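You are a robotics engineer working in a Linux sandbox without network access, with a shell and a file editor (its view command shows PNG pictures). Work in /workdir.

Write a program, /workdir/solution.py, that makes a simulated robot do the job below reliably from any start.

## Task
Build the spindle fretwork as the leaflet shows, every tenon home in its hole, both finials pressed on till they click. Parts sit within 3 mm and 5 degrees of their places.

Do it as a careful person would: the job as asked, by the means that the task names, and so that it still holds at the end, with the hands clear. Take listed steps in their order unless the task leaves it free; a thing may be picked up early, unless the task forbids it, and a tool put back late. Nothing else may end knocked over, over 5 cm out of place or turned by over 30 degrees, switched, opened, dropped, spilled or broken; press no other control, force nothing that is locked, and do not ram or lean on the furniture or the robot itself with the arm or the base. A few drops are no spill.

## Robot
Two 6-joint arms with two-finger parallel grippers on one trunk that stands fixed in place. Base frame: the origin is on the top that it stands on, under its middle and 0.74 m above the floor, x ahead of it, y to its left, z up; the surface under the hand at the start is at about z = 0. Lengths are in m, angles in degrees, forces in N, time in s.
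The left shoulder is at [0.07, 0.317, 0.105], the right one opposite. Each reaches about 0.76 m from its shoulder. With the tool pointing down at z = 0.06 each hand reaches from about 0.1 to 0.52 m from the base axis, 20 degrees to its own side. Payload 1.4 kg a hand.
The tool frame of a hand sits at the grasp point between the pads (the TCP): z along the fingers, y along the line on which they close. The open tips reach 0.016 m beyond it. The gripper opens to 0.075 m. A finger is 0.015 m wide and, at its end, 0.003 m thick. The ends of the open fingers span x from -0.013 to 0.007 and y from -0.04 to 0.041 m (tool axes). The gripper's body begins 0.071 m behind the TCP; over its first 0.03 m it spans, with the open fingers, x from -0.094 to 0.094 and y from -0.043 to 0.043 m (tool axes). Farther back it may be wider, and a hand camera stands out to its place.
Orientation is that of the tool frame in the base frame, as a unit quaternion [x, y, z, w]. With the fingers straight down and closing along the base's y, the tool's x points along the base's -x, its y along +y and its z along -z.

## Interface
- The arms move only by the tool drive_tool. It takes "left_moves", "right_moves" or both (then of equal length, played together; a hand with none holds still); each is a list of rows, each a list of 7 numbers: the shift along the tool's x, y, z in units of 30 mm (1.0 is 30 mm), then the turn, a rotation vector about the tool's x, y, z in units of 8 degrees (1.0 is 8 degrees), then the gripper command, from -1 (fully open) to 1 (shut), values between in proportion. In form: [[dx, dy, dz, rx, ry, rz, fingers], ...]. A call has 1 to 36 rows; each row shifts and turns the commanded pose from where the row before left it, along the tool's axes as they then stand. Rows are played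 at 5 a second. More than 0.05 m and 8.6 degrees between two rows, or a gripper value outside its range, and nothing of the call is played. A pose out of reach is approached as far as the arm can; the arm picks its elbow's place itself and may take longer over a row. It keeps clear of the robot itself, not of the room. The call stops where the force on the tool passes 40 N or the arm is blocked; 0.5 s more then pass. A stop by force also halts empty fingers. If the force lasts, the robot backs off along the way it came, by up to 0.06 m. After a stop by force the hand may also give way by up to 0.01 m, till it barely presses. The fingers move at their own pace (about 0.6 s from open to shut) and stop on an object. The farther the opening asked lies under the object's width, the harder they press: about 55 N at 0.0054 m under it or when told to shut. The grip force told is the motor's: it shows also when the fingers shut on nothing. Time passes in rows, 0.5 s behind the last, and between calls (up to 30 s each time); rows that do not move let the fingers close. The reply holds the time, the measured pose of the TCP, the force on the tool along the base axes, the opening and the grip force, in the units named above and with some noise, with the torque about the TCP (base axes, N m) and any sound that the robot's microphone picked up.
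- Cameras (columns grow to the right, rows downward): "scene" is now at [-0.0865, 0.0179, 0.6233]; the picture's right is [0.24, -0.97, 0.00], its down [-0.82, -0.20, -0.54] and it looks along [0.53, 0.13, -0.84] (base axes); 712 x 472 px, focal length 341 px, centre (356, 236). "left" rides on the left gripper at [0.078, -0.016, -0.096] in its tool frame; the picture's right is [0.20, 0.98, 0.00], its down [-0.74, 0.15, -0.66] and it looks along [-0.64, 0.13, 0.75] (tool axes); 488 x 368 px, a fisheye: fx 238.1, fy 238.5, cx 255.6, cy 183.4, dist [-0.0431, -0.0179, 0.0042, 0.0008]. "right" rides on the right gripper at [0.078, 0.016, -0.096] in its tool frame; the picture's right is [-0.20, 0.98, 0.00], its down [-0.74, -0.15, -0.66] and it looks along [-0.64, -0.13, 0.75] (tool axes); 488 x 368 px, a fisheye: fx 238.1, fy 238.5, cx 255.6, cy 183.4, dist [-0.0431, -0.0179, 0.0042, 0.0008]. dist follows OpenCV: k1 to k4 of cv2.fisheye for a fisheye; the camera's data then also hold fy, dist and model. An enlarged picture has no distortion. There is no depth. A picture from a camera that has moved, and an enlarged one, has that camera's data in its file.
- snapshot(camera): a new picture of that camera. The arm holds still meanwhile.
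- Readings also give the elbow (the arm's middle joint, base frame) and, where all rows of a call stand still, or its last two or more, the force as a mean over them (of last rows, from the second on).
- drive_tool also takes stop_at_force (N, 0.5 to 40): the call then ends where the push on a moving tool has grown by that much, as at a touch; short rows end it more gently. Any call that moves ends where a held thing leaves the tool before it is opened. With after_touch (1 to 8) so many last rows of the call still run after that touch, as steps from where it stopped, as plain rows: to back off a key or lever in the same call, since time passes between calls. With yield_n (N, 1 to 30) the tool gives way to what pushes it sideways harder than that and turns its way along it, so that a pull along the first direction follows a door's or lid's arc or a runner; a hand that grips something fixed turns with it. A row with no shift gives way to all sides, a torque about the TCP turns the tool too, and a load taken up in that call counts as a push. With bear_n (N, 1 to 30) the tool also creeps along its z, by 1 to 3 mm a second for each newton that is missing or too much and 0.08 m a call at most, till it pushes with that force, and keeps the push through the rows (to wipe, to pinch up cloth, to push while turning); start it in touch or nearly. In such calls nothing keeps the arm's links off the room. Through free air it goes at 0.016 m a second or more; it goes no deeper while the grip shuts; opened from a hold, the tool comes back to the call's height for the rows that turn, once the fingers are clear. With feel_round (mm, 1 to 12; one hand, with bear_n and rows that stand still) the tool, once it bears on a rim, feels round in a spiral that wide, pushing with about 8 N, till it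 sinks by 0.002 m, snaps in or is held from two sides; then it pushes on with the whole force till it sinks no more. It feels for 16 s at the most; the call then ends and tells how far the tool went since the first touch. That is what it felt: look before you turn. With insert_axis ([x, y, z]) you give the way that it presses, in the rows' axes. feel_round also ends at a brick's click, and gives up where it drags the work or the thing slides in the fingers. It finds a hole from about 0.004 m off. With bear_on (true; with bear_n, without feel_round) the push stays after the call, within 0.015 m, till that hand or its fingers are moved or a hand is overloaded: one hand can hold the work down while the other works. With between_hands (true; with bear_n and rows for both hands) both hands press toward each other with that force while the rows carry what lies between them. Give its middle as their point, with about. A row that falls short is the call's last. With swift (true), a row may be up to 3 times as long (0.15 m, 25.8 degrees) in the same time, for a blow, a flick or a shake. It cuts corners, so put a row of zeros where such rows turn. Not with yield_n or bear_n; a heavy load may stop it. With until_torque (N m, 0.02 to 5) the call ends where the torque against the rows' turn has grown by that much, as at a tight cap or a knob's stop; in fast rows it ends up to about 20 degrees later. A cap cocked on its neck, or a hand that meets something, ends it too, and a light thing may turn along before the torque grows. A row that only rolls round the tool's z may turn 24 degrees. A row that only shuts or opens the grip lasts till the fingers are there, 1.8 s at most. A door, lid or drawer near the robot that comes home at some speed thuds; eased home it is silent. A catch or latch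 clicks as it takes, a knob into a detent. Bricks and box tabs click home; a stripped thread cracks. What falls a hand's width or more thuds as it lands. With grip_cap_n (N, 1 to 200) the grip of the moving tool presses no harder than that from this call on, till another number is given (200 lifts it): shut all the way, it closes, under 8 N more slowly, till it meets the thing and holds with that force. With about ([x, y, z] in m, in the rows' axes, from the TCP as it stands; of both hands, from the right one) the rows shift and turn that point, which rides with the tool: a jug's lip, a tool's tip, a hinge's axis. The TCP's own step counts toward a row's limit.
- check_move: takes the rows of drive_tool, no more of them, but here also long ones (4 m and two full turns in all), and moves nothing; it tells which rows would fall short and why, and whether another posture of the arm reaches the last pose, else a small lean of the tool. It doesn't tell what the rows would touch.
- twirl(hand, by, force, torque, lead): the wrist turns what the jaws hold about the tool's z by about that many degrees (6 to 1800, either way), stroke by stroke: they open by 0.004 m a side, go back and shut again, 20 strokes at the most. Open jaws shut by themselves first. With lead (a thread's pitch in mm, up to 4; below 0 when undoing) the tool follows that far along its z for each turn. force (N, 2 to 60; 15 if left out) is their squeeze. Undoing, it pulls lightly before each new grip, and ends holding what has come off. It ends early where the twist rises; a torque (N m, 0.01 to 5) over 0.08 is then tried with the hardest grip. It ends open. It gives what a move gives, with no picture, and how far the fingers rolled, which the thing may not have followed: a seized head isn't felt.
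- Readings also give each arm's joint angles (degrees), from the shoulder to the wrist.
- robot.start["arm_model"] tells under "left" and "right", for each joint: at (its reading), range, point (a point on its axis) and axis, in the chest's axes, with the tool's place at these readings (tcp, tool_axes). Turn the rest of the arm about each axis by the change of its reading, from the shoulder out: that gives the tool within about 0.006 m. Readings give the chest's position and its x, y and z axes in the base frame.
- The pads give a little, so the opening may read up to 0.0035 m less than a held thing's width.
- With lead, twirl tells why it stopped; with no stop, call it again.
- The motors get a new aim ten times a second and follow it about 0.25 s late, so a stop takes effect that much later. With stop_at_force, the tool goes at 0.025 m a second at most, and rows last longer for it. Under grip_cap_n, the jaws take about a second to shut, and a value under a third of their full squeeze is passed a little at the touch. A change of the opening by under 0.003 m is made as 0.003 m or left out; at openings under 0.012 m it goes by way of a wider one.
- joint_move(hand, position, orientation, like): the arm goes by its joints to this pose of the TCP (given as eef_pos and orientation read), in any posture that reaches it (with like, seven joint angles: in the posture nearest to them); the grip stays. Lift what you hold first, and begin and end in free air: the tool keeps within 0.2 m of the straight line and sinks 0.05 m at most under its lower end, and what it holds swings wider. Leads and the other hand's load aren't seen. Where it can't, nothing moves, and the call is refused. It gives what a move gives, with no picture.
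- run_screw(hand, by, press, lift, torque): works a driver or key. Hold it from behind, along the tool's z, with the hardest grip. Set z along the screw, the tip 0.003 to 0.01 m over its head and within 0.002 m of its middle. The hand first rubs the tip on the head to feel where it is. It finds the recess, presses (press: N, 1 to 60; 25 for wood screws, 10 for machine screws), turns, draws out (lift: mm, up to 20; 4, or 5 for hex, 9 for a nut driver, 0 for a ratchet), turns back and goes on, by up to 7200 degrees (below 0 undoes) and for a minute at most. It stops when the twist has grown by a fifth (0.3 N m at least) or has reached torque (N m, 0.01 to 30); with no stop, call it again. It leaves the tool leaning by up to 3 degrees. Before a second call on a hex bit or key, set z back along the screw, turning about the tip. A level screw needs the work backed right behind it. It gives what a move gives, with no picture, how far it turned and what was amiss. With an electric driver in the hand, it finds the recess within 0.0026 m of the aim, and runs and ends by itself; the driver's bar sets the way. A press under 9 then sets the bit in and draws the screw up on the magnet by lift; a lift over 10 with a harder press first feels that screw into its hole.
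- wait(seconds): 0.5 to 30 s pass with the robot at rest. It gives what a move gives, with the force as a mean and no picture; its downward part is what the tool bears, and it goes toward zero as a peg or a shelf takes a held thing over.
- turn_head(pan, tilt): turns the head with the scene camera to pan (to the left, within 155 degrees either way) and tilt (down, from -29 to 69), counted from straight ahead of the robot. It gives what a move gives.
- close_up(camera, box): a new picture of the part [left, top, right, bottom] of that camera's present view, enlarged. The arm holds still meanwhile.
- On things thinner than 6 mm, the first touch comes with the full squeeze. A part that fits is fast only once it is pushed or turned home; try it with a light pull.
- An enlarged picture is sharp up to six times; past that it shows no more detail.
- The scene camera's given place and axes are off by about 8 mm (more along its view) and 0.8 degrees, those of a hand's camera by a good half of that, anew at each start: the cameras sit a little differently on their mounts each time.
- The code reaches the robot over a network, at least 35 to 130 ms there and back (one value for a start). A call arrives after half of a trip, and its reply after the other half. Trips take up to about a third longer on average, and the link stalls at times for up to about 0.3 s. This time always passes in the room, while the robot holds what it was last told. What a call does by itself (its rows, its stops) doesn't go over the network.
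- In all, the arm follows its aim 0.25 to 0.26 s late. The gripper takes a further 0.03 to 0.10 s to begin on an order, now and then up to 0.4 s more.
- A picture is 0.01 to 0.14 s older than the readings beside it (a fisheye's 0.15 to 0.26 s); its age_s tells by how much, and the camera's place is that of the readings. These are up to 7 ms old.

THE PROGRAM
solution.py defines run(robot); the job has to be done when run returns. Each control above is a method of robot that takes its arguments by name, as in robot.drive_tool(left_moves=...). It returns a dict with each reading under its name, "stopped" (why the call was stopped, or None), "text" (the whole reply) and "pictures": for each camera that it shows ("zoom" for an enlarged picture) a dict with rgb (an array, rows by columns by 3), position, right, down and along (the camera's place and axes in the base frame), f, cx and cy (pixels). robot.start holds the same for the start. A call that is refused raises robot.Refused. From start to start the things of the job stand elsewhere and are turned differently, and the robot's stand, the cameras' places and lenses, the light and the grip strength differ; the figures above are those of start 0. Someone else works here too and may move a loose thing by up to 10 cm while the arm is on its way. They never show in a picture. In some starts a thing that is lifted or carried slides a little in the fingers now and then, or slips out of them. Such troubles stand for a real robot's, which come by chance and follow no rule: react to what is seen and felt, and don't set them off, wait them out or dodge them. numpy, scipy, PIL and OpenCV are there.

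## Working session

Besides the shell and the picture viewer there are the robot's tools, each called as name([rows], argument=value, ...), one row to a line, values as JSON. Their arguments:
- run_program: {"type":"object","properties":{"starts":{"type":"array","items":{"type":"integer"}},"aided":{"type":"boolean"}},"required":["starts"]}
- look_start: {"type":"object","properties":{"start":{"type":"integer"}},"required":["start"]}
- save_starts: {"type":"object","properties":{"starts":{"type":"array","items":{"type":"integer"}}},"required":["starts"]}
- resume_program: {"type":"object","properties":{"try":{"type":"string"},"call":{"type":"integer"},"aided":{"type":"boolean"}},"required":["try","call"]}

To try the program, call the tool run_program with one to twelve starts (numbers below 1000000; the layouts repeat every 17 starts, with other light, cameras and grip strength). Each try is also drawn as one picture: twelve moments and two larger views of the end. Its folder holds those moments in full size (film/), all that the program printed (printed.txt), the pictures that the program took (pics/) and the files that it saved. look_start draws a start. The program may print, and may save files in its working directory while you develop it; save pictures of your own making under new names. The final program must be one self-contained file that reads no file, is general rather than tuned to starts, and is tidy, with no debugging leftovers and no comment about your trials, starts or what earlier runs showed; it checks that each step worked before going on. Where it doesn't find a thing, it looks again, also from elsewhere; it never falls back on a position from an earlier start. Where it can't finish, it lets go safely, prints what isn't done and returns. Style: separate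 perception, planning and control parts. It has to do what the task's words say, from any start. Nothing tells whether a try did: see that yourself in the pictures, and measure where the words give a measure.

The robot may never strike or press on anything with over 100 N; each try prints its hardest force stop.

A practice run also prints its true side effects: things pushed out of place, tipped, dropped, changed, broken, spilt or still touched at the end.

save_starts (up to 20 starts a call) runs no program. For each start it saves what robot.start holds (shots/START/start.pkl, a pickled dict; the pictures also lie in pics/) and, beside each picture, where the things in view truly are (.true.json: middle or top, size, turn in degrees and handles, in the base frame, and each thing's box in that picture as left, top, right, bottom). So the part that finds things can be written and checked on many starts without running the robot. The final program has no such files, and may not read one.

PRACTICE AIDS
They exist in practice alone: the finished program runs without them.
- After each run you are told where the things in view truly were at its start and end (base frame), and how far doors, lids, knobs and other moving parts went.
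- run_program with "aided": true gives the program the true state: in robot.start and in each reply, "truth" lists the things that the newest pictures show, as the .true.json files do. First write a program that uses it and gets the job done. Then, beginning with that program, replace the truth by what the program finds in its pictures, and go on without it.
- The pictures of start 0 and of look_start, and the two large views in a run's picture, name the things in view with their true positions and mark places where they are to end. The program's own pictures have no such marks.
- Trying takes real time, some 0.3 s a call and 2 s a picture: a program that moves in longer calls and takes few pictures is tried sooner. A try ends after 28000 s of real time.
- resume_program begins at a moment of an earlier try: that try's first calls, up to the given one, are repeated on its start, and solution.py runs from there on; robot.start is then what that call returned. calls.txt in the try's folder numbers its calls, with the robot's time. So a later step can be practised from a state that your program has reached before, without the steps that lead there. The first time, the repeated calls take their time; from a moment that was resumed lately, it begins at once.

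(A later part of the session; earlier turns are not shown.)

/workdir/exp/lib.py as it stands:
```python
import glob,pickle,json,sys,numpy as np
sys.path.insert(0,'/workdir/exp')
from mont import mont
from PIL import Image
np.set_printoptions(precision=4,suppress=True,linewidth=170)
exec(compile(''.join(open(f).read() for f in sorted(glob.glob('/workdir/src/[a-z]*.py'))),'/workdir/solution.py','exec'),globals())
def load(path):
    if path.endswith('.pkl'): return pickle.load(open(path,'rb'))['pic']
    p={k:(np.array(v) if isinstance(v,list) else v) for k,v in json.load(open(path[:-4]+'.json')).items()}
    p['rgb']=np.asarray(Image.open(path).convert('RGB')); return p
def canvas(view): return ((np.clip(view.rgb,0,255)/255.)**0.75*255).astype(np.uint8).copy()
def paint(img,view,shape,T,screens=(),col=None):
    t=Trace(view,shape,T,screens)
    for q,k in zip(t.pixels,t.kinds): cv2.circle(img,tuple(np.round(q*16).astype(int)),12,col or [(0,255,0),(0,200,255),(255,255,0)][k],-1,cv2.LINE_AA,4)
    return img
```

```bash
cd /workdir; cat src/d_plan.py
```

```text
# ======================================================================================
# Planning
# ======================================================================================

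class Trouble(Exception):
    """A step did not go as planned; it may be tried anew."""


BACK_OFF = 45 * MM
STEP_BACK = 25 * MM
HOVER = 7 * MM


class Fence:
    """The space known to be free of other things: over the kit, widening upward, and high up round the arms' feet."""

    CEILING = 0.63
    DISCS = np.array([(x, y * sign) for x, y in ((0.06, 0.3), (-0.14, 0.38)) for sign in (-1, 1)])

    def __init__(self, ground):
        feet = [arm_foot(side)[:2] for side in SIDES]
        self.sides = ConvexHull(np.array(ground + feet)).equations if ground else None

    def distance(self, points):
        """How far inside the points are."""
        flat, z = points[:, :2], points[:, 2]
        inside = np.minimum(0.27 - cdist(flat, self.DISCS).min(1), z - 0.2)
        if self.sides is not None:
            inside = np.maximum(inside, 15 * MM + 0.3 * z - (flat @ self.sides[:, :2].T + self.sides[:, 2]).max(1))
        return np.minimum(inside, self.CEILING - z)


class Obstacles:
    """What one arm, with a given finger gap and whatever it holds, has to keep clear of."""

    def __init__(self, world, arm, gap, loaded=True, ignore=()):
        self.arm, self.gap, self.fence = arm, gap, Fence(world.ground)
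        self.failures = [tool for failed, tool in world.failures if failed is arm]
        held = world.riders(arm)
        self.load = np.zeros((0, 4))
        for thing in held if loaded else ():
            balls = thing.shape.spheres()
            self.load = np.r_[self.load, np.c_[carry(relative(arm, thing), balls[:, :3]), balls[:, 3]]]
        self.solids = [(thing.shape, thing.pose()) for thing in world.things if thing not in held and thing not in ignore]
        self.solids += [(other.body(PARKED[side]), np.eye(4)) for side, other in world.arms.items() if other is not arm]
        self.solids += [(POLE, np.eye(4)), (world.clutter, np.eye(4))]

    def add(self, shape, T):
        self.solids.append((shape, T))
        return self

    def clearance(self, joints, table_factor=1.0):
        """For each posture, the least distance to anything (up to 40 mm) and how far the arm is inside the fence."""
        centres, radii = self.arm.balls_at(joints, self.gap, self.load)
        trunk = len(LINK_BALLS[0]) + len(LINK_BALLS[1])
        hand = trunk + len(LINK_BALLS[2]) + len(LINK_BALLS[3])
        own = np.linalg.norm(centres[:, hand::3, None] - centres[:, None, :trunk], axis=3) - radii[hand::3, None] - radii[:trunk]
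        fenced = self.fence.distance(centres[:, trunk:].reshape(-1, 3)).reshape(len(centres), -1) - radii[trunk:]
        centres, radii = centres[:, len(LINK_BALLS[0]) + 2:], radii[len(LINK_BALLS[0]) + 2:]
        points, radii = centres.reshape(-1, 3), np.tile(radii, len(centres))
        room = np.minimum(table_factor * (points[:, 2] - radii), 40 * MM)
        for shape, T in self.solids:
            near = ((points - carry(T, shape.middle)) ** 2).sum(1) < (shape.reach + radii + 40 * MM) ** 2
            if near.any():
                room[near] = np.minimum(room[near], shape.distance(carry(inverse(T), points[near])) - radii[near])
        own = np.minimum(own.min((1, 2)) + 5 * MM, foot_clearance(self.arm.side, joints, self.gap))
        return np.array([np.minimum(room.reshape(len(centres), -1).min(1), own), fenced.min(1)])


def joint_travel(change):
    """Roughly how far (m) the hand moves with a change of posture."""
    return np.linalg.norm(change * [0.45, 0.45, 0.4, 0.35, 0.3, 0.2], axis=-1)


def between(a, b, step):
    return np.linspace(a, b, 2 + int(joint_travel(b - a) / step))


def plan_route(obstacles, start, goal, rng):
    """Postures from start to goal between which the arm can move freely, with a wide berth if there is room for it."""
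    route = find_route(obstacles, start, goal, rng, 22 * MM, 1200) or find_route(obstacles, start, goal, rng, 10 * MM, 4000)
    if route is None:
        raise Trouble("no free way for the %s arm" % obstacles.arm.side)
    return route


def find_route(obstacles, start, goal, rng, berth, attempts):
    """Grows two random trees together; the clearance asked for rises from what the ends have to the berth."""
    ends, side = np.array([start, goal]), obstacles.arm.side
    tight, least_room = obstacles.clearance(ends), min(joint_room(side, ends).min() - 0.01, 0)

    def free(a, b):
        path = between(a, b, 10 * MM)
        away = joint_travel(path[:, None] - ends)
        needed = (tight[:, None] - [[[1.5 * MM]], [[5 * MM]]] + berth * np.maximum(away - 0.02, 0) / 0.15).min(2)
        needed = np.minimum(needed, [[berth], [0]])
        return (joint_room(side, path) >= least_room).all() and (obstacles.clearance(path) >= needed).all()

    def nearest(tree, posture):
        return tree[joint_travel(np.array([branch[-1] for branch in tree]) - posture).argmin()]

    def draw(tree, hard):
        """A posture to grow toward: roughly on the way, a step upward from one in the tree, or tucked in or raised high."""
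        sample = start + rng.random() * (goal - start) + rng.normal((0, -12, -15, 0, 0, 0), (20, 20, 25, 25, 20, 25)) * DEG
        if rng.random() < 0.35:
            tool = tool_pose(side, tree[-1 - int(len(tree) * rng.random() ** 2)][-1]) @ pose(rot_exp(rng.normal(0, 6 * DEG, 3)))
            raised = joints_for(side, shifted(tool, rng.normal(0.035 * UP, 0.015)))
            return sample if raised is None else raised
        if hard and rng.random() < 0.5:
            sample[1:] = (TUCKED if rng.random() < 0.75 else RAISED)[1:] + rng.normal(0, 3, 5) * DEG
        return sample

    if free(start, goal):
        return [start, goal]
    trees = [[start]], [[goal]]
    for attempt in range(attempts):
        grown, other = trees[attempt % 2], trees[1 - attempt % 2]
        sample = draw(grown, attempt > 40)
        branch = nearest(grown, sample)
        tip = branch[-1] + (sample - branch[-1]) * min(1, rng.uniform(0.03, 0.2) / joint_travel(sample - branch[-1]))
        if free(branch[-1], tip):
            grown.append(branch + [tip])
            for meeting in (nearest(other, tip), other[-1]):
                if free(tip, meeting[-1]):
                    route = grown[-1] + meeting[::-1]
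                    return shorten(route[::-1] if attempt % 2 else route, free)
    return None


def shorten(route, free):
    route = [route[0]] + [posture for a, b in zip(route, route[1:]) for posture in between(a, b, 0.06)[1:]]
    short, at = [route[0]], 0
    while at < len(route) - 1:
        at = next((k for k in range(len(route) - 1, at + 1, -1) if free(route[at], route[k])), at + 1)
        short.append(route[at])
    return short


class Grip:
    """A way to hold a part: a point of it (mm) lies between the pads, depth beyond the TCP; the tilt counts from its z."""

    def __init__(self, point, depth, tilt_deg, width, merit, roll_deg=0, pinch=True):
        self.contact = np.array([0 if pinch else 4, 0, depth]) * MM
        self.tool = pose(rot_y(np.pi - tilt_deg * DEG) @ rot_z(roll_deg * DEG), np.array(point) * MM) @ pose(p=-self.contact)
        self.tilt, self.width, self.merit, self.pinch = tilt_deg * DEG, width * MM, merit, pinch
        self.opening = self.width + (16 if pinch else 7) * MM


def grips_for(kind):
    """A little tilt keeps the soft wrist right above the part; much tilt is for parts that lie on their side."""
    if kind == "top rail":
        return [Grip((along, 0, 9), 9.5, tilt, 40, -abs(along) / 40 - abs(tilt) / 60)
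                for along in range(-125, 126, 25) for tilt in (-32, -20, 10, 20, 32)]
    steep = (55, 62, 70, 80, 90, -90, -80, -70)
    if kind == "finial":
        return [Grip((0, 0, 7), 6.5, tilt, 24, -abs(abs(tilt) - 70) / 25) for tilt in steep]
    if kind == "ball":
        return [Grip((0, 0, 0), 5.5, tilt, 29, -abs(tilt - 22) / 15) for tilt in (12, 16, 20, 25, 30, 36, 45, *steep[:5])]
    height, width = {"post": (112, 28), "spindle": (119, 14)}.get(kind, (114, 10))
    return ([Grip((0, 0, height), 0, tilt, width, -(abs(tilt - 14) / 12) ** 1.7) for tilt in (12, 16, 20, 25, 30, 38)]
            + [Grip((0, 0, height), 5 if kind == "post" else 11, tilt, width, -3 - abs(tilt) / 30) for tilt in steep])


# Further places by which a lying rod can be held: height and width (mm).
WAISTS = {"post": ((13, 28), (65, 24.8)), "spindle": ((6, 17.6), (40, 23), (96, 18)),
          "low dowel": ((4, 17.6), (55, 10), (85, 10)), "high dowel": ((4, 17.6), (40, 13), (90, 10))}


def spare_grips(kind):
    """Further grips that will do for moving a part to a better spot; at a pinch, a finial can be held end to end."""
    if kind == "ball":
        return [Grip((0, 0, 0), 5.5, tilt, 29, -1) for tilt in (-45, -30, -20, -10, 0, 6)]
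    if kind in RODS:
        return [Grip((0, 0, height), max(16.5 - width / 2, 5), tilt, width, -4 - abs(height - 60) / 40 - abs(abs(tilt) - 90) / 30)
                for height, width in WAISTS[kind] for tilt in (-115, -90, -65, 65, 90, 115)]
    if kind == "top rail":
        return []
    depths = ((7, 0), (11, -1.5))
    return ([Grip((0, 0, 7), depth, sign * tilt, 24, merit - abs(tilt - 90) / 40)
             for depth, merit in depths for tilt in range(34, 150, 7) for sign in (-1, 1)]
            + [Grip((0, 0, 20.5), depth, 90, 41, merit - 7, roll) for depth, merit in depths for roll in (-90, 90)])


def presses_for(part):
    """Ways to bear on a part on its seat; a ball is pushed by the finger tips astride its dowel, tilted to clear the palm."""
    kind = part.kind
    if kind == "ball":
        least = 28 if part.parent.kind == "low dowel" else 11
        return [Grip((0, 0, 13), 16.5, least + more, 12.5, -more / 4, pinch=False) for more in range(0, 16, 3)]
    if kind == "top rail":
        return [Grip((along, 0, 9), 9.5, tilt, 40, -abs(tilt) / 20) for along in range(-125, 126, 25) for tilt in (-20, 10, 20, 32)]
    height, width = {"finial": (22, 24), "post": (112, 28), "spindle": (119, 14)}.get(kind, (126, 10))
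    return [Grip((0, 0, height), 0, tilt, width, -abs(tilt - 11) / 4) for tilt in (9, 11, 13, 15, 17, 20, 24, 30)]


def twins(kind):
    """The turns that leave a part looking the same."""
    turns = [pose(rot_z(a * DEG)) for a in range(0, 360, 180 if kind == "top rail" else 10)]
    return turns + [turn @ pose(rot_x(np.pi)) for turn in turns] if kind == "ball" else turns


def backed_off(tool, distance=BACK_OFF):
    return shifted(tool, -distance * tool[:3, 2])


def approach(tool):
    return [tool, backed_off(tool, BACK_OFF / 2), backed_off(tool)]


def best_station(obstacles, ways, least=1.5 * MM, bonus=lambda number: 0):
    """Of several ways (lists of tool poses), the roomiest that is unlike those that failed: (merit, its number), or None."""
    arm, numbers, postures = obstacles.arm, [], []
    for number, way in enumerate(ways):
        joints = list(itertools.takewhile(lambda found: found is not None, map(arm.joints_at, way)))
        if len(joints) == len(way):
            numbers.append(number)
            postures.append(joints)
    if not numbers:
        return None
    postures = np.array(postures)
    room = joint_room(arm.side, postures).min(1)
    usable = room > (1 * DEG if least else -1 * DEG)
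    if not usable.any():
        return None
    numbers, postures, room = np.array(numbers)[usable], postures[usable], room[usable]
    clearance, fenced = obstacles.clearance(postures.reshape(-1, 6), 4.0).reshape(2, len(postures), -1).min(2)
    merit = (-6 * np.exp(-clearance / (4 * MM)) - 2 * np.exp(-room / (3 * DEG)) + np.minimum(fenced, 0) / (15 * MM)
             - (postures[:, 0, 4] / (45 * DEG)) ** 2 - 0.4 * (postures[:, 0, 5] / (90 * DEG)) ** 2)
    merit += [bonus(k) - sum(5 * np.exp(-stride(ways[k][0], tool) / 0.12) for tool in obstacles.failures) for k in numbers]
    merit[clearance < least] = -np.inf
    return (merit.max(), numbers[merit.argmax()]) if np.isfinite(merit.max()) else None


class Seat:
    """Where a part belongs: a place on its base, entered from above over the stroke (mm) and let go of at the slack."""

    def __init__(self, kind, base, place, stroke, slack=0.0):
        self.kind, self.base, self.place = kind, base, place
        self.stroke, self.slack, self.unknowns = stroke * MM, slack * MM, base.unknowns

    def pose(self):
        return self.base.pose() @ self.place

    def error_of(self, part):
        """The pose of a part in this seat's frame, without such turns as leave it looking the same."""
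        T = relative(self, part)
        if part.kind == "top rail":
            return T @ pose(rot_z(np.pi if T[0, 0] < 0 else 0))
        return pose(rot_onto(UP, T[:3, 2]) if part.kind in RODS else None, T[:3, 3])

    def heights_of(self, part):
        """How far a part, or each end of a rail, stands above this seat."""
        return carry(self.error_of(part), part.ends() * [1, 1, 0])[:, 2]

    def height_of(self, part):
        return self.heights_of(part).max()

    def lean_of(self, part):
        """Which way and how far the tip of a rod stands aside from where the top rail is to meet it."""
        return carry(self.error_of(part), 143 * MM * UP) * [1, 1, 0] * (part.kind in RODS)

    def tool_at(self, plan):
        """The tool's pose for pressing a part, shifted to where that part is now."""
        point = carry(plan.tool, plan.grip.contact)
        return self.pose() @ shifted(plan.tool, carry(self.error_of(plan.part), point) - point)

    def tool_for(self, part, height, like):
        """The tool's pose, turned as little as can be from like, that has a held part at a height above this seat."""
        held, goal = part.place.value, self.pose()
        R = like[:3, :3] @ held[:3, :3]
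        for axis in (2, 0) if isinstance(part.shape, Bar) else (2,):
            R = rot_onto(R[:, axis], goal[:3, axis] * np.sign(R[:, axis] @ goal[:3, axis])) @ R
        return pose(R, goal[:3, 3] + height * (UP if self.base is TABLE else goal[:3, 2])) @ inverse(held)


# The leaflet's steps: each part and the hole of the bottom rail that it goes into or over.
STEPS = (("post", 1), ("post", 7), ("spindle", 3), ("spindle", 5), ("low dowel", 2), ("low dowel", 6), ("high dowel", 4),
         ("ball", 2), ("ball", 4), ("ball", 6), ("top rail", 4), ("finial", 1), ("finial", 7))
ROD_IN_HOLE = {hole: kind for kind, hole in STEPS if kind in RODS}
COLLARS = {"low dowel": 30, "high dowel": 72}


def seat_for(world, kind, hole):
    """The seat of a step, or None while what it rests on is missing."""
    rails = world.all_of("bottom rail")
    if not rails:
        return None
    if kind in RODS:
        return Seat(kind, rails[0], pose(p=rails[0].shape.holes[hole - 1]), 19)
    if kind == "top rail":
        return Seat(kind, rails[0], pose(p=154 * MM * UP), 30)
    rod = occupant(world, seat_for(world, ROD_IN_HOLE[hole], hole))
    if rod is None:
        return None
    if kind == "finial":
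        return Seat(kind, rod, pose(p=148 * MM * UP), 12, 3.5)
    collar = COLLARS[rod.kind]
    return Seat(kind, rod, pose(p=(collar + 13) * MM * UP), 143 - collar, 98 - collar)


def occupant(world, seat):
    parts = world.all_on(seat.base) if seat else []
    return next((part for part in parts if part.kind == seat.kind and np.linalg.norm(relative(seat, part)[:2, 3]) < 15 * MM), None)


def seat_over_tips(world, seat):
    """The top rail's seat as it is entered over the rods between the posts: shifted to midway between their leans."""
    seats = [seat_for(world, kind, hole) for hole, kind in ROD_IN_HOLE.items() if kind != "post"]
    leans = np.array([inner.lean_of(occupant(world, inner)) for inner in seats])
    return Seat(seat.kind, seat.base, shifted(seat.place, (leans.min(0) + leans.max(0)) / 2), 13)


def open_steps(world):
    parts = [occupant(world, seat_for(world, *step)) for step in STEPS]
    return [step for step, part in zip(STEPS, parts) if part is None or not part.home]


def foreseen(world, step):
    """The world as it will be when that step is due."""
    later, steps = copy.copy(world), STEPS[:STEPS.index(step)]
    used = [part for kind, _ in steps if kind != step[0] for part in world.free_parts(kind)]
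    later.things = [thing for thing in world.things if thing not in used]
    for seat in (seat_for(later, *earlier) for earlier in steps):
        if occupant(later, seat) is None:
            later.things.append(Thing(seat.kind, seat.base, Unknown(seat.place, 0)))
    return later


class Plan:
    """One arm's way to go about a part: the grip and the tool's pose in the frame of the part or of its seat."""

    def __init__(self, arm, part, grip, tool, merit):
        self.arm, self.part, self.grip, self.tool, self.merit = arm, part, grip, tool, merit


def best_plan(plans):
    return max(filter(None, plans), key=lambda plan: plan.merit, default=None)


def plan_taking(world, arm, part, start, grip):
    """The best way to take up a part that lies at the pose start with this grip, or None."""
    tools = [turn @ grip.tool for turn in twins(part.kind) if (start @ turn @ grip.tool)[2, 2] < -0.3]
    obstacles = Obstacles(world, arm, grip.opening, loaded=False, ignore=[part]).add(part.shape, start)
    lift = (31 if part.kind in RODS and start[2, 2] > 0.9 else 12) * MM * UP
    best = best_station(obstacles, [approach(start @ tool) + [shifted(start @ tool, lift)] for tool in tools])
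    return best and Plan(arm, part, grip, tools[best[1]], best[0])


def plan_leaving(world, arm, part, seat, grip, tool):
    """The best way to seat a part that is held like that (the tool's pose in the part's frame), or None."""
    released = shifted(seat.pose(), seat.slack * UP)
    tools, ways = [], []
    for turned in (turn @ tool for turn in twins(part.kind)):
        hover = arm.joints_at(shifted(seat.pose() @ turned, (seat.stroke + HOVER) * UP))
        if hover is not None and joint_room(arm.side, hover) > 2 * DEG:
            tools.append(turned)
            ways.append(approach(released @ turned))
    obstacles = Obstacles(world, arm, grip.opening, loaded=False, ignore=[part]).add(part.shape, released)
    best = best_station(obstacles, ways)
    return best and Plan(arm, part, grip, tools[best[1]], best[0])


def plan_transfer(world, arm, part, start, seat, grips):
    """The best way for this arm to take a part from the pose start so that it can bring it to the seat, or None."""
    plans = []
    for grip in grips:
        take = plan_taking(world, arm, part, start, grip)
        leave = take and plan_leaving(world, arm, part, seat, grip, take.tool)
        if leave:
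            plans.append(Plan(arm, part, grip, take.tool, grip.merit + take.merit + leave.merit))
    return best_plan(plans)


def plan_pressing(world, arm, part, seat):
    """The best way for this arm to press a part from where it is down into its seat, or None."""
    plans, touched = [], [part, part.parent] if part.kind == "ball" else [part]
    heights = np.maximum(seat.heights_of(part), 0)
    start, along = shifted(seat.pose(), heights.max() * UP), 0.7 * part.ends()[:, 0] @ heights / (heights.sum() + 2 * MM)
    for grip in presses_for(part):
        tools = [turn @ grip.tool for turn in twins(part.kind) if turn[2, 2] > 0]
        ways = [[T @ tool for T in (seat.pose(), blend(seat.pose(), start, 0.5), start)]
                + [backed_off(T @ tool, STEP_BACK) for T in (seat.pose(), start)] for tool in tools]
        best = best_station(Obstacles(world, arm, grip.opening, ignore=touched), ways,
                            bonus=lambda k: -abs(carry(tools[k], grip.contact)[0] - along) / (40 * MM))
        if best:
            plans.append(Plan(arm, part, grip, tools[best[1]], grip.merit + best[0]))
    return best_plan(plans)


def free_holes(world, rack):
    return [hole for hole in rack.shape.holes
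            if all(np.linalg.norm(rod.place.value[:2, 3] - hole[:2]) > 10 * MM for rod in world.all_on(rack))]


def rests_for(world, part, slack=0):
    """Seats in which a part can be put aside: free holes of the racks for a rod, then the roomiest spots on the table."""
    racks = world.all_of("rack") if part.kind in RODS else []
    others = [thing for thing in world.things if thing is not part and thing.parent is TABLE]
    fence, balls, spots, rng = Fence(world.ground), part.shape.spheres(), [], np.random.default_rng(0)
    yaws, least = {"ball": ([0], 22), "top rail": (range(0, 180, 12), 10)}.get(part.kind, (range(0, 360, 45), 22))
    for spot, yaw in itertools.product(WORK_AREA[8::12, ::12].reshape(-1, 3), yaws):
        if part.kind == "top rail":
            T = pose(rot_z(yaw * DEG), spot)
        else:
            T = resting(part.kind, spot, 0 if part.kind == "ball" else 90 * DEG, yaw * DEG, 0, 0)[1]
        points = carry(T, balls[:, :3])
        room = min([fence.distance(points).min() + 10 * MM] + [odd.distance(points).min() - 30 * MM for odd in (POLE, world.clutter)]
                   + [np.linalg.norm(points - arm_foot(side) * [1, 1, 0], axis=1).min() - 0.11 for side in SIDES]
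                   + [thing.shape.distance(carry(inverse(thing.pose()), points)).min() for thing in others]) - balls[:, 3].max()
        if room > least * MM:
            spots.append((min(room, 50 * MM) + 10 * MM * rng.random(), Seat(part.kind, TABLE, T, 12 + slack, slack)))
    return ([Seat(part.kind, rack, pose(p=hole), 19) for rack in racks for hole in free_holes(world, rack)]
            + [seat for _, seat in sorted(spots, key=lambda spot: -spot[0])])


def ease_of_taking(world, part):
    """The merit of the best way to take up a part at all; the search ends at an easy one."""
    ease = -np.inf
    for arm, grip in itertools.product(world.arms.values(), grips_for(part.kind) + spare_grips(part.kind)):
        plan = plan_taking(world, arm, part, part.pose(), grip) if ease < -3 else None
        ease = max(ease, plan.merit + grip.merit) if plan else ease
    return ease


def plan_relay(world, later, part, seat):
    """Where to put a part now so that it can be taken anew for its seat in the later world: (first plan, rest), or None."""
    def best_few(plans):
        return sorted(filter(None, plans), key=lambda plan: -plan.merit - plan.grip.merit)[:3]

    grips, takes, leaves, choices = grips_for(part.kind), [], [], []
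    for arm in world.arms.values():
        takes += best_few(plan_taking(world, arm, part, part.pose(), grip) for grip in grips + spare_grips(part.kind))
        leaves += best_few(plan_leaving(later, arm, part, seat, grip, grip.tool) for grip in grips)
    for rest in rests_for(world, part) if takes and leaves else ():
        seconds = [(plan_taking(later, leave.arm, part, rest.pose(), leave.grip), leave) for leave in leaves]
        seconds = [(take.merit + leave.merit + leave.grip.merit, leave.arm) for take, leave in seconds if take]
        for take in takes if len(seconds) >= min(3, len(leaves)) else ():
            first = plan_leaving(world, take.arm, part, rest, take.grip, take.tool)
            if first:
                second = max(merit + (arm is take.arm) for merit, arm in seconds)
                choices.append((take.grip.merit + take.merit + first.merit + second + take.arm.learnt, take, rest))
        if len({rest for _, _, rest in choices}) >= 12:
            break
    return max(choices, key=lambda choice: choice[0])[1:] if choices else None


def plan_viewpoint(world, arm, target, swing_deg, tilt_deg, distance, lowest=0.24):
    """A posture, as near to the wish as can be, in which the hand's camera sees the target ahead of the fingers."""
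    eye, outward = world.cameras[arm.side].mount.value[:3, 3], target - arm_foot(arm.side)
    obstacles, choices = Obstacles(world, arm, arm.gap), []
    for swing, tilt, away, aside in itertools.product(range(-75, 76, 15), range(15, 66, 10), np.arange(0.2, 0.6, 0.05), (0, 18)):
        R = rot_z(np.arctan2(outward[1], outward[0]) + swing * DEG) @ rot_y(np.pi - tilt * DEG)
        tool = pose(R, target - R @ (eye + away * rot_y(-(aside + 4) * DEG)[:, 2]))
        joints = arm.joints_at(tool) if tool[2, 3] >= lowest else None
        if joints is not None and joint_room(arm.side, joints) > 3 * DEG:
            wish = np.array([(swing - swing_deg) / 20, (tilt - tilt_deg) / 20, (away - distance) / 0.08, 1 - aside / 18])
            choices.append((wish @ wish, joints))
    for _, joints in sorted(choices, key=lambda choice: choice[0]):
        if (obstacles.clearance(joints)[:, 0] > (35 * MM, 0)).all():
            return joints
    return None
```

```bash
cd /workdir; cat exp/brief.sh; cat exp/watch.py; cat exp/truthworld.py; ls runs/030_start53
```

```text
#!/bin/sh
# brief.sh RUNDIR : one line per action
grep -v "   fit\|   try\|over seat\|picked gap\|== advance\|stops so far: [0-9]*, the hardest at [0-9]* N'\]$" /workdir/runs/$1/log.txt | grep -v "push end .* firm inf" | awk '/push end/{ n=NF; m=0; for(i=12;i<=NF;i++){split($i,a,":"); f=a[2]+0; if(f>m)m=f}; print $1,"  push",$4,"->",$10,"steps",NF-11,"max",m; next} {print}' | cut -c1-${2:-150}


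def wrap(cls,name,before=None,after=None):
    f=getattr(cls,name)
    def g(self,*a,**k):
        if before: before(self,*a,**k)
        try: r=f(self,*a,**k)
        except Trouble as t:
            if not getattr(t,'logged',0): t.logged=1; log('TROUBLE in',name,t)
            raise
        if after: after(r,self,*a,**k)
        return r
    setattr(cls,name,g)
def pl(p): return '%s %s tilt%d w%d merit %.1f at %s'%(p.arm.side,p.part.kind,tilt_of(p.grip),p.grip.width/MM,p.merit,p.part.middle()/MM)
def near_truth(part):
    c=[t for t in Spy.truth if NAMES.get(t['name'])==part.kind]
    if not c: return ''
    t=min(c,key=lambda t:np.linalg.norm(part.middle()-t['centre']))
    return 'TRUE %s tilt %s'%(np.array(t['centre'])/MM,t.get('tilt'))
wrap(Job,'advance',lambda s,k,h:log('== advance',k,h,'t=%.0f'%Spy.clock))
wrap(Job,'get_ready',lambda s:log('== get_ready'),lambda r,s:log('RESULT',compare(s.world,Spy.truth)))
wrap(Job,'review',lambda s:log('== review'),lambda r,s:log('open',r[:3]))
wrap(Job,'move_aside',lambda s,p,seat,l:log('move_aside',p.kind,'early' if l is not s.world else ''))
wrap(Survey,'learn_arm',lambda s,h:log('learn',h.side),lambda r,s,h:show_cal(s.world,h.side))
wrap(Survey,'search',lambda s,k:log('search',{a:len(s.world.all_of(a)) for a,b in k.items() if len(s.world.all_of(a))<b}))
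def _picked(r,s,h,p):
    log('picked gap %.1f'%(h.arm.gap/MM),'off',(carry(p.part.place.value,carry(p.tool,p.grip.contact))-p.grip.contact)/MM,'axis %.1f'%(angle_between(p.part.place.value[:3,2],inverse(p.tool)[:3,2])/DEG))
wrap(Handling,'pick',lambda s,h,p:log('pick',pl(p)),_picked)
class P: seated=None; steps=[]; seat=None
def _put(s,h,seat,p): P.seat=seat; log('put',pl(p),'->',seat.pose()[:3,3]/MM)
wrap(Handling,'put',_put)
wrap(Handling,'press',lambda s,h,seat,p:log('press',pl(p)))
wrap(Handling,'line_up')
def _held(r,s,h,part,base=TABLE):
    seat=P.seat
    if base is not TABLE: log('  over seat',carry(relative(seat,part),part.ends()).ravel()/MM,'lean %.1f'%(angle_between(seat.pose()[:3,2],part.pose()[:3,2])/DEG),'doubt %.1f'%(np.sqrt(np.trace(s.belief.predict(seat,part)[1][:2,:2]))/MM))
wrap(Handling,'sight_held',None,_held)
wrap(Handling,'judge',None,lambda r,s,v,c,part,seat:log('  judge',c.name,part.kind,r,'h',seat.heights_of(part)/MM,'tip',seat.lean_of(part)[:2]/MM if part.kind in RODS else '','home',part.home,'clicked' if part.clicked else '',near_truth(part)))
def _push0(s,seated,point,end,firm,most,steps=50): P.seated,P.point,P.steps=seated,point,[]
wrap(Hand,'push',_push0,lambda r,s,seated,point,end,firm,most,steps=50:log('  push end %.1f firm %.0f most %.0f -> %.1f |'%(end/MM,firm,most,r/MM),' '.join(P.steps)))
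def _re(r,s,a,b):
    m=s.miss(P.seated,P.point)/MM; m=m[m[:,2].argmax()]; P.steps.append('%.1f:%.0fN(%.0f,%.0f;%.0f)'%(m[2],s.force(),m[0],m[1],angle_between(s.arm.pose()[:3,2],P.seated[:3,2])/DEG))
wrap(Hand,'reaim',None,_re)
wrap(Hand,'travel_to')
wrap(Handling,'thread')
wrap(Handling,'lower_rail',None,lambda r,s,h,rail,seat,*a:log('  lowered',seat.heights_of(rail)/MM,'at',seat.error_of(rail)[:2,3]/MM,'leans',' '.join('%.1f,%.1f'%tuple(q.lean_of(occupant(s.world,q))[:2]/MM) for q in (seat_for(s.world,ROD_IN_HOLE[k],k) for k in range(1,8)))))
def main(robot,body):
    robot=Spy(robot); t0=time.process_time(); J=Job(robot)
    try: body(J)
    except Exception:
        import traceback; log(traceback.format_exc()); print(traceback.format_exc()[-600:])
    _flush(); save_rec(); print('calls %d pics %d clock %.0f cpu %.0f'%(Spy.calls,Spy.pics,Spy.clock,time.process_time()-t0))
from lib import *
NAMES={'wide bottom rail':'bottom rail','narrow top rail':'top rail','drilled offcut':'rack','dark end post':'post','turned spindle':'spindle','low collar dowel':'low dowel','high collar dowel':'high dowel','drilled ball':'ball','acorn finial':'finial'}
def truth_things(k):
    seen={}
    for c in ('scene','left','right'):
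        for t in json.load(open(f'/workdir/shots/{k}/pics/000_{c}.true.json'))['things']:
            if t['name'] in NAMES: seen[(t['name'],tuple(t['centre']))]=t
    return list(seen.values())
def true_pose(t):
    kind=NAMES[t['name']]; S=SHAPES[kind]; R=rot_z(t['yaw']*DEG)
    if kind=='finial': R=R@rot_y(90*DEG)
    return kind,pose(R,np.array(t['centre'])-R@S.middle)
def make_world(k):
    start=pickle.load(open(f'/workdir/shots/{k}/start.pkl','rb')); w=World(start); th=[true_pose(t) for t in truth_things(k)]
    for s,a in w.arms.items(): a.joints=PARKED[s]
    for sel,first in ((lambda y:y>0.2,0),(lambda y:y<0.2,0)):
        rods=sorted([(kd,T) for kd,T in th if kd in RODS and sel(T[1,3])],key=lambda o:o[1][0,3])
        d=unit(rods[-1][1][:3,3]-rods[0][1][:3,3]); R=rot_z(np.arctan2(d[1],d[0]))
        rack=w.add('rack',TABLE,pose(R,(rods[0][1][:3,3]+0.099*d)*[1,1,0]),spread(1,1))
        for j,(kd,T) in enumerate(rods): w.add(kd,rack,pose(p=SHAPES['rack'].holes[j]),spread(.3,.3))
    for kd,T in th:
        if kd not in RODS: w.add(kd,TABLE,T,spread(1,1))
    import os
    if os.path.exists('/workdir/exp/clutter.pkl'): w.clutter=Clutter(pickle.load(open('/workdir/exp/clutter.pkl','rb'))[k])
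    return w,start
calls.txt
film
film.png
log.txt
ov0005.jpg
ov0006.jpg
ov0007.jpg
ov0008.jpg
ov0009.jpg
ov0010.jpg
ov0011.jpg
ov0012.jpg
ov0013.jpg
ov0014.jpg
ov0015.jpg
ov0016.jpg
ov0017.jpg
ov0018.jpg
ov0019.jpg
ov0021.jpg
ov0023.jpg
ov0025.jpg
ov0027.jpg
ov0029.jpg
ov0031.jpg
ov0033.jpg
ov0035.jpg
ov0036.jpg
ov0037.jpg
ov0038.jpg
ov0039.jpg
ov0040.jpg
ov0042.jpg
ov0045.jpg
ov0047.jpg
ov0053.jpg
ov0055.jpg
ov0060.jpg
ov0063.jpg
ov0080.jpg
ov0082.jpg
ov0084.jpg
ov0089.jpg
ov0091.jpg
ov0096.jpg
ov0100.jpg
ov0117.jpg
ov0120.jpg
ov0122.jpg
ov0127.jpg
ov0129.jpg
ov0133.jpg
ov0149.jpg
ov0151.jpg
ov0153.jpg
ov0157.jpg
ov0159.jpg
ov0162.jpg
ov0170.jpg
ov0175.jpg
ov0177.jpg
ov0197.jpg
ov0200.jpg
ov0202.jpg
ov0208.jpg
ov0210.jpg
ov0215.jpg
ov0217.jpg
ov0234.jpg
ov0236.jpg
ov0238.jpg
ov0242.jpg
ov0244.jpg
ov0249.jpg
ov0267.jpg
ov0269.jpg
ov0271.jpg
ov0275.jpg
ov0277.jpg
ov0282.jpg
ov0285.jpg
ov0300.jpg
ov0302.jpg
ov0322.jpg
ov0325.jpg
ov0327.jpg
ov0331.jpg
ov0333.jpg
ov0338.jpg
ov0342.jpg
ov0347.jpg
ov0378.jpg
ov0381.jpg
ov0400.jpg
ov0403.jpg
ov0405.jpg
ov0410.jpg
ov0412.jpg
ov0416.jpg
ov0436.jpg
ov0439.jpg
ov0440.jpg
ov0441.jpg
ov0442.jpg
ov0443.jpg
ov0444.jpg
ov0445.jpg
ov0446.jpg
ov0447.jpg
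ov0448.jpg
ov0449.jpg
ov0450.jpg
ov0451.jpg
ov0452.jpg
ov0453.jpg
ov0454.jpg
ov0455.jpg
ov0456.jpg
ov0457.jpg
ov0458.jpg
ov0459.jpg
ov0460.jpg
ov0461.jpg
ov0462.jpg
ov0463.jpg
ov0464.jpg
ov0465.jpg
ov0466.jpg
ov0467.jpg
ov0468.jpg
ov0469.jpg
ov0470.jpg
ov0471.jpg
ov0472.jpg
ov0473.jpg
ov0474.jpg
ov0475.jpg
ov0476.jpg
ov0477.jpg
ov0478.jpg
ov0479.jpg
ov0480.jpg
ov0481.jpg
ov0482.jpg
ov0483.jpg
pics
printed.txt
rec.pkl
solution.py
```

```bash
cd /workdir; cat src/c4_find.py | sed -n '120,190p'; cat exp/k20.py; cat exp/t6.py; ls runs/030_start53/*.pkl; cat exp/dev.py | head -80
```

```text
    def find_bar(self, view, camera, kind):
        """Seeks a rail or a rack in an overview and makes sure of it in a closer picture."""
        shape, choices = SHAPES[kind], []
        for T in bar_spots(self.wood_map(view, camera, shape.half[2]), shape):
            guess = (kind, T, on_table(shape, T, 11, 4) + spread(0.05, 0.02))
            choices.append((self.fit_bar(view, camera, guess).merit, guess))
        for _, guess in sorted(choices, key=lambda choice: -choice[0])[:2]:
            closer = self.eyes.shoot(camera, carry(guess[1], shape.corners), 25 * MM)
            fit = closer and self.fit_bar(closer, camera, guess)
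            if fit and fit.good and fit.quality > 0.72 and fit.open_share > 0.15:
                return self.adopt(camera, TABLE, guess, fit)
        return None

    def fit_bar(self, view, camera, guess):
        kind, T, _ = guess
        screens = self.world.screens(camera)
        if kind == "rack":
            screens += [(SHAPES["post"], inverse(camera.pose()) @ T @ pose(p=hole)) for hole in SHAPES[kind].holes]
        return self.eyes.try_out(view, camera, TABLE, [guess], screens)[0]

    def patches(self, view, camera):
        """Patches of wood in an overview that have the size of a part: (spot on the table or on a bar, length, bearing)."""
        found = patches_in(self.wood_map(view, camera, 12 * MM) > 0, 0)
        for bar in self.world.all_on(TABLE):
            if isinstance(bar.shape, Bar):
                found += patches_in(self.dark_map(view, camera, bar, 12 * MM), bar.shape.size[2])
        return found

    def find_loose(self, view, camera, kinds):
        """Takes a closer picture of each patch of wood in an overview and adopts those that are parts of these kinds.

        A patch that fits well but is too far away to be sure of is kept as a lead."""
        for spot, length, bearing in self.patches(view, camera):
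            rounds = guesses_at(spot, length, bearing)
            if not any(guess[0] in kinds for guess in rounds[0]):
                continue
            closer = self.eyes.shoot(camera, [spot + 12 * MM * UP], max(length / 2, 25 * MM) + 25 * MM)
            choices = []
            for guesses in rounds if closer else ():
                fits = self.eyes.try_out(closer, camera, TABLE, guesses, self.world.screens(camera))
                choices += [(fit, guess) for fit, guess in zip(fits, guesses) if fit.good and fit.open_share > 0.5]
                if any(fit.merit > 0.8 for fit, _ in choices):
                    break
            if choices:
                fit, guess = max(choices, key=lambda choice: choice[0].merit)
                merit = fit.merit + (0.1 if spot[2] > 0 else 0)  # wood stands out less on wood
                if merit > 0.72 and fit.edges >= 55:
                    self.adopt(camera, TABLE, guess, fit)
                elif merit > 0.65:
                    self.leads.append(spot)

    def rod_scores(self, view, camera, rod):
        """How well each kind of rod fits where this one stands, in a list that is empty if too little is in sight."""
        guesses = [(kind, rod.place.value, spread(0.4, 0.5)) for kind in RODS]
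        fits = self.eyes.try_out(view, camera, rod.parent, guesses, self.world.screens(camera, rod))
        return [[fit.merit for fit in fits]] if all(fit.in_sight and fit.open_share > 0.45 for fit in fits) else []


def rod_kind(scores):
    """The kind of rod that the scores of some views speak for; None for an empty hole."""
    mean = np.mean(scores, axis=0) if scores else np.zeros(len(RODS))
    return RODS[mean.argmax()] if mean.max() > 0.5 else None


def is_clear(scores):
    if not scores:
        return False
    second, best = np.sort(np.mean(scores, axis=0))[-2:]
    return best < 0.35 or best > 0.65 and best - second > 0.08 or len(scores) >= 3
from truthworld import *
from raw import raw
import os
ims=[]
for d in sys.argv[1:]:
    k=int(d.split('start')[1]); w,start=make_world(k%17); d='/workdir/runs/'+d
    p0=load(d+'/pics/000_scene.png'); sc=w.cameras['scene']; sc.lens=p0; sc.mount.value=camera_pose(p0)
    for t in w.all_on(TABLE): w.ground+=list(t.outline()[:,:2])
    eyes=Eyes(None,w); fd=Finder(eyes); n=min(int(os.path.basename(f)[2:6]) for f in glob.glob(d+'/ov*.jpg')); pic=load(raw(d,n))
    sc.balance=eyes.white_balance(View(pic,np.ones(3)),sc); v=View(pic,sc.balance)
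    for b in w.all_on(TABLE):
        if b.kind in BARS: eyes.observe(v,sc,b)
    fd.chart_clutter(v,sc)
    col,shown=eyes.sample(v,sc,WORK_AREA); img=((np.clip(col,0,255)/255.)**.7*255).astype(np.uint8)
    img[w.clutter.marked]=(255,0,255); f=Fence(w.ground).distance(WORK_AREA.reshape(-1,3)).reshape(img.shape[:2]); img[np.abs(f)<1.3*MM]=(0,255,0)
    ims.append(np.ascontiguousarray(img[::-1,::-1]))
mont(ims,'/workdir/pics/m.png',4)
# offline: plan the whole job on the truth of each layout
from truthworld import *
import time,os
np.set_printoptions(precision=2,suppress=True,linewidth=200)
def tilt_of(g): return round((180-np.degrees(np.arctan2(g.tool[0,2],g.tool[2,2]))+180)%360-180)
for k in map(int,sys.argv[1:]):
    w,start=make_world(k); t0=time.process_time()
    for t in w.all_on(TABLE): w.ground+=list(t.outline()[:,:2])
    cur='left'; out=[]; w.arms['left'].learnt=True
    def pick(f):
        global cur
        ps=[p for p in (f(a) for a in w.arms.values()) if p]
        if not ps: return None
        p=max(ps,key=lambda p:p.merit+(p.arm.side==cur)+(p.arm.side=='left')); cur=p.arm.side; return p
    d=lambda p:'%s%d%s(%.0f)'%(p.arm.side[0].upper(),tilt_of(p.grip),'@%d'%(p.grip.tool[0,3]/MM) if p.part.kind=='top rail' else '',p.merit) if p else 'NONE'
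    def relay(part,seat,later):
        rl=plan_relay(w,later,part,seat)
        if not rl: return ''
        w.belief.set_down(part,rl[1].base,rl[1].place,spread(1,1)); return 'RELAY %s%s%s>'%(d(rl[0]),'E' if rl[0].grip.width>.04 else '',(rl[1].pose()[:2,3]/MM).round())
    for step in (('ball',4),('finial',1)):
        for part in w.free_parts(step[0]):
            later=foreseen(w,step); e=ease_of_taking(later,part)
            if e<-6: 
                n=ease_of_taking(w,part); out.append('[%s later %.1f now %.1f %s]'%(part.kind,e,n,relay(part,seat_for(later,*step),later) if e<-7 and n>e-.5 else ''))
    out.append('(%.0fs)'%(time.process_time()-t0))
    for kind,hole in STEPS:
        seat=seat_for(w,kind,hole); parts=w.free_parts(kind); txt=kind[:2]+str(hole)+':'
        if not parts: out.append(txt+'unknown'); w.add(kind,seat.base,seat.place,spread(1,1)); continue
        if kind=='top rail' and os.environ.get('STRAIGHT'):
            out.append('{'+' '.join(d(pick(lambda a:plan_pressing(w,a,occupant(w,seat_for(w,*s)),seat_for(w,*s)))) for s in STEPS[:7])+'}')
        f=lambda a:best_plan(plan_transfer(w,a,p,p.pose(),seat,grips_for(kind)) for p in parts)
        p=pick(f)
        if p is None or p.merit<AWKWARD:
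            for part in parts:
                r=relay(part,seat,w)
                if r: txt+=r; p=pick(f); break
        txt+=d(p); part=p.part if p else parts[0]
        if kind in('ball','finial','top rail'):
            w.belief.set_down(part,seat.base,shifted(seat.place,seat.slack*UP),spread(1,1)); txt+='+'+d(pick(lambda a:plan_pressing(w,a,part,seat)))
        w.belief.set_down(part,seat.base,seat.place,spread(1,1))
        if kind not in RODS: out.append(txt)
    print(k,' '.join(out),'cpu %.0f'%(time.process_time()-t0),flush=True)
runs/030_start53/rec.pkl


# ---- dev wrapper ----
import pickle, time, base64, zlib
np.set_printoptions(precision=1,suppress=True,linewidth=200)
NAMES={'wide bottom rail':'bottom rail','narrow top rail':'top rail','drilled offcut':'rack','dark end post':'post','turned spindle':'spindle','low collar dowel':'low dowel','high collar dowel':'high dowel','drilled ball':'ball','acorn finial':'finial'}
LOG=open('log.txt','w')
def log(*a): print('#%d'%Spy.calls,*a,file=LOG,flush=True)
class Spy:
    clock=0; calls=0; truth=[]; pics=0; cur=None; last=None
    def __init__(s,robot): s._r=robot; s.start=robot.start; s.Refused=robot.Refused; Spy.truth=robot.start.get('truth') or []
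    def __getattr__(s,n):
        f=getattr(s._r,n)
        def g(**k):
            r=f(**k); Spy.calls+=1
            if r.get('truth'): Spy.truth=r['truth']
            Spy.clock=r.get('clock',Spy.clock)
            extra=[l for l in r['text'].split('\n') if l.strip() and not l.startswith(('left_','right_','chest','stops so far','head','left j','right j','clock'))]
            if n=='drive_tool' and extra: log('!!',extra)
            return r
        return g
def _flush():
    if Spy.cur is not None:
        n,img,txt,_=Spy.cur
        for i,t in enumerate(txt[:14]): cv2.putText(img,t,(3,12+13*i),0,0.42,(255,255,255),1,cv2.LINE_AA)
        cv2.imwrite('ov%04d.jpg'%n,img[...,::-1],[1,88]); Spy.cur=None
_shoot=Eyes.shoot_box
def shoot_box(self,camera,low,high):
    _flush(); v=_shoot(self,camera,low,high); Spy.pics+=1
    Spy.cur=(Spy.calls,((np.clip(v.rgb,0,255)/255.)**0.75*255).astype(np.uint8).copy(),['#%d %s f%d'%(Spy.calls,camera.name,v.focal)],v); return v
Eyes.shoot_box=shoot_box
def _paint(view,kind,f,screens,t):
    if Spy.cur and Spy.cur[3] is view:
        Spy.cur[2].append(t); tr=Trace(view,SHAPES[kind],f.T,screens)
        for q in tr.pixels: cv2.circle(Spy.cur[1],tuple(np.round(q*16).astype(int)),11,(0,255,0) if f.good else (255,0,0),-1,cv2.LINE_AA,4)
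_fit=Eyes.fit
def fit(self,view,camera,thing,leeway=None):
    f=_fit(self,view,camera,thing,leeway)
    if f.in_sight:
        d=pose_log(inverse(relative(camera,thing))@f.T)
        t='%s%s q%.2f n%d s%.0f d%.1f/%.1f'%(thing.kind,'' if leeway is None else '+',f.quality,f.edges,f.surprise,np.linalg.norm(d[:3]+np.cross(d[3:],thing.shape.middle))/MM,np.linalg.norm(d[3:])/DEG)
        log('   fit',camera.name[0],t,'' if f.good else 'NO'); _paint(view,thing.kind,f,self.world.screens(camera,thing),t)
    return f
Eyes.fit=fit
_try=Eyes.try_out
def try_out(self,view,camera,parent,guesses,screens):
    fits=_try(self,view,camera,parent,guesses,screens); k=int(np.argmax([f.merit for f in fits])); f=fits[k]
    by={}
    for g,x in zip(guesses,fits): by[g[0]]=max(by.get(g[0],-9),x.merit)
    t='%s q%.2f n%d s%.0f o%.2f'%(guesses[k][0],f.quality,f.edges,f.surprise,f.open_share)
    log('   try',camera.name[0],t,(camera.pose()@f.T)[:3,3]/MM,' '.join('%s:%.2f'%(a[:4],b) for a,b in by.items()) if len(by)>1 else '','' if f.good else 'NO'); _paint(view,guesses[k][0],f,screens,t)
    return fits
Eyes.try_out=try_out
def show_truth(*kinds):
    log('truth',[(NAMES[t['name']],t['centre'],t['tilt'],t['yaw']) for t in Spy.truth if NAMES.get(t['name']) in kinds])
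def show_cal(w,side):
    a=w.arms[side]; c=w.cameras[side]; sd=np.sqrt(np.diag(w.belief.cov))
    log('cal',side,'off',a.offsets.value/DEG,sd[a.offsets.rows]/DEG,'mount',pose_log(inverse(c.told)@c.mount.value)/np.repeat([MM,DEG],3),sd[c.mount.rows][:3]/MM)
def tilt_of(g): return round((180-np.degrees(np.arctan2(g.tool[0,2],g.tool[2,2]))+180)%360-180)
def compare(w,truth):
    out=[]; left=list(w.things)
    for t in {(t['name'],tuple(t['centre'])):t for t in truth if t['name'] in NAMES}.values():
        c=[x for x in left if x.kind==NAMES[t['name']] and np.linalg.norm(x.middle()-t['centre'])<.03]
        if c: x=min(c,key=lambda x:np.linalg.norm(x.middle()-t['centre'])); left.remove(x); out.append('%s %.0f'%(x.kind[:4],np.linalg.norm(x.middle()-t['centre'])/MM))
        else: out.append('MISSING %s %s'%(t['name'],t['centre']))
    return ', '.join(out+['EXTRA %s %s'%(x.kind,x.middle()/MM) for x in left if x.kind!='rack'])
# ---- recorder ----
REC={'fits':[],'joints':[]}
_align=align
def _desc(sh):
    for k,v in SHAPES.items():
        if v is sh: return k
    return ('cloud',sh.balls.astype(np.float32)) if isinstance(sh,Cloud) else ('hull',sh.corners.astype(np.float32))
def align(view,shape,expected,cov,screens=()):
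    f=_align(view,shape,expected,cov,screens)
    if f.in_sight:
        import inspect; who=[fr.function for fr in inspect.stack(0)[1:7]]
        if 'find_loose' not in who or f.merit>.6:
            REC['fits'].append(dict(call=Spy.calls,pic=Spy.pics,kind=_desc(shape),expected=expected,cov=cov,screens=[(_desc(s),T) for s,T in screens if not isinstance(s,Cloud) or len(REC['fits'])<0],T=f.T,q=f.quality,s=f.surprise,who=who,balance=getattr(view,'bal',None)))
    return f
```

```bash
cd /workdir; sh exp/brief.sh 030_start53 | sed -n '1,14p;60,100p'
```

```text
#0 == get_ready
#4 search {'bottom rail': 0, 'top rail': 0, 'rack': 0}
#18 == review
#19 open [('post', 1), ('post', 7), ('spindle', 3)]
#19 learn left
#31 cal left off [ 0.1  0.5 -0.2 -2.8 -0.4  0.8] [0.4 0.3 0.8 0.6 0.2 0.3] mount [-0.2  0.8  0.6 -0.3  0.4  0. ] [0.4 0.6 0.5]
#35 search {'ball': 2}
#42 RESULT bott 3, post 4, low  3, spin 4, high 3, spin 3, low  3, post 4, ball 6, ball 3, ball 3, top  3, fini 3, fini 3
#42 pick left post tilt16 w28 merit -2.0 at [331.6 437.1  96.5]
#53 put left post tilt16 w28 merit -1.3 at [333.1 437.2 128.7] -> [364.2  39.   24. ]
#77   push 0.0 -> 1.0 steps 9 max 7
#80   judge left post True h [-0.2] tip [ 0.1 -0.3] home True  TRUE [367.  39.  95.] tilt 0
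#80 pick left post tilt16 w28 merit -2.2 at [397.6 441.5  96.5]
#89 put left post tilt16 w28 merit -0.9 at [398.9 443.  128.9] -> [347.6 338.6  24. ]
#446   judge scene spindle True h [0.1] tip [ 0.2 -0.7] home True  TRUE [361. 139.  86.] tilt 0
#446   judge scene spindle True h [-0.1] tip [-0.  -0.7] home True  TRUE [355. 238.  86.] tilt 0
#446   judge scene low dowel True h [0.2] tip [ 0.  -0.5] home True  TRUE [364.  89.  86.] tilt 0
#446   judge scene low dowel True h [-0.1] tip [-0.3 -0.1] home True  TRUE [352. 288.  86.] tilt 0
#446   judge scene high dowel True h [-0.] tip [ 0.4 -0.6] home True  TRUE [358. 189.  86.] tilt 0
#446   judge scene ball True h [-0.1] tip  home True  TRUE [364.  89.  67.] tilt 0
#446   judge scene ball True h [-0.] tip  home True  TRUE [358. 189. 109.] tilt 0
#446 open [('ball', 6), ('top rail', 4), ('finial', 1)]
#446 search {}
#447 RESULT bott 3, post 2, low  3, spin 3, high 3, spin 3, low  2, post 3, ball 6, ball 3, ball 3, top  3, fini 3, fini 3
#447 move_aside ball 
#447 TROUBLE in advance no arm can bring a ball to its place
#447 == get_ready
#454 search {}
#454 == review
#455   judge scene post True h [-0.1] tip [ 0.1 -0.1] home True  TRUE [366.  39.  95.] tilt 0
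#455   judge scene post True h [-0.1] tip [-0.3 -0.5] home True  TRUE [349. 337.  95.] tilt 0
#455   judge scene spindle True h [0.1] tip [ 0.2 -0.7] home True  TRUE [361. 139.  86.] tilt 0
#455   judge scene spindle True h [-0.1] tip [-0.1 -0.7] home True  TRUE [355. 238.  86.] tilt 0
#455   judge scene low dowel True h [0.2] tip [-0.  -0.5] home True  TRUE [364.  89.  86.] tilt 0
#455   judge scene low dowel True h [-0.1] tip [-0.4 -0.1] home True  TRUE [352. 288.  86.] tilt 0
#455   judge scene high dowel True h [-0.] tip [ 0.3 -0.7] home True  TRUE [358. 189.  86.] tilt 0
#455   judge scene ball True h [-0.2] tip  home True  TRUE [364.  89.  67.] tilt 0
#455   judge scene ball True h [-0.] tip  home True  TRUE [358. 189. 109.] tilt 0
#455 open [('ball', 6), ('top rail', 4), ('finial', 1)]
#455 search {}
#456 RESULT bott 3, post 2, low  3, spin 3, high 3, spin 3, low  2, post 3, ball 6, ball 2, ball 3, top  3, fini 3, fini 3
#456 move_aside ball 
#456 TROUBLE in advance no arm can bring a ball to its place
#456 == get_ready
#463 search {}
#463 == review
#464   judge scene post True h [-0.1] tip [ 0.1 -0.1] home True  TRUE [366.  39.  95.] tilt 0
#464   judge scene post True h [-0.1] tip [-0.3 -0.5] home True  TRUE [349. 337.  95.] tilt 0
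#464   judge scene spindle True h [0.1] tip [ 0.2 -0.7] home True  TRUE [361. 139.  86.] tilt 0
#464   judge scene spindle True h [-0.1] tip [-0.1 -0.7] home True  TRUE [355. 238.  86.] tilt 0
#464   judge scene low dowel True h [0.2] tip [-0.  -0.5] home True  TRUE [364.  89.  86.] tilt 0
#464   judge scene low dowel True h [-0.1] tip [-0.4 -0.2] home True  TRUE [352. 288.  86.] tilt 0
#464   judge scene high dowel True h [-0.] tip [ 0.3 -0.7] home True  TRUE [358. 189.  86.] tilt 0
#464   judge scene ball True h [-0.2] tip  home True  TRUE [364.  89.  67.] tilt 0
#464   judge scene ball True h [0.] tip  home True  TRUE [358. 189. 109.] tilt 0
```

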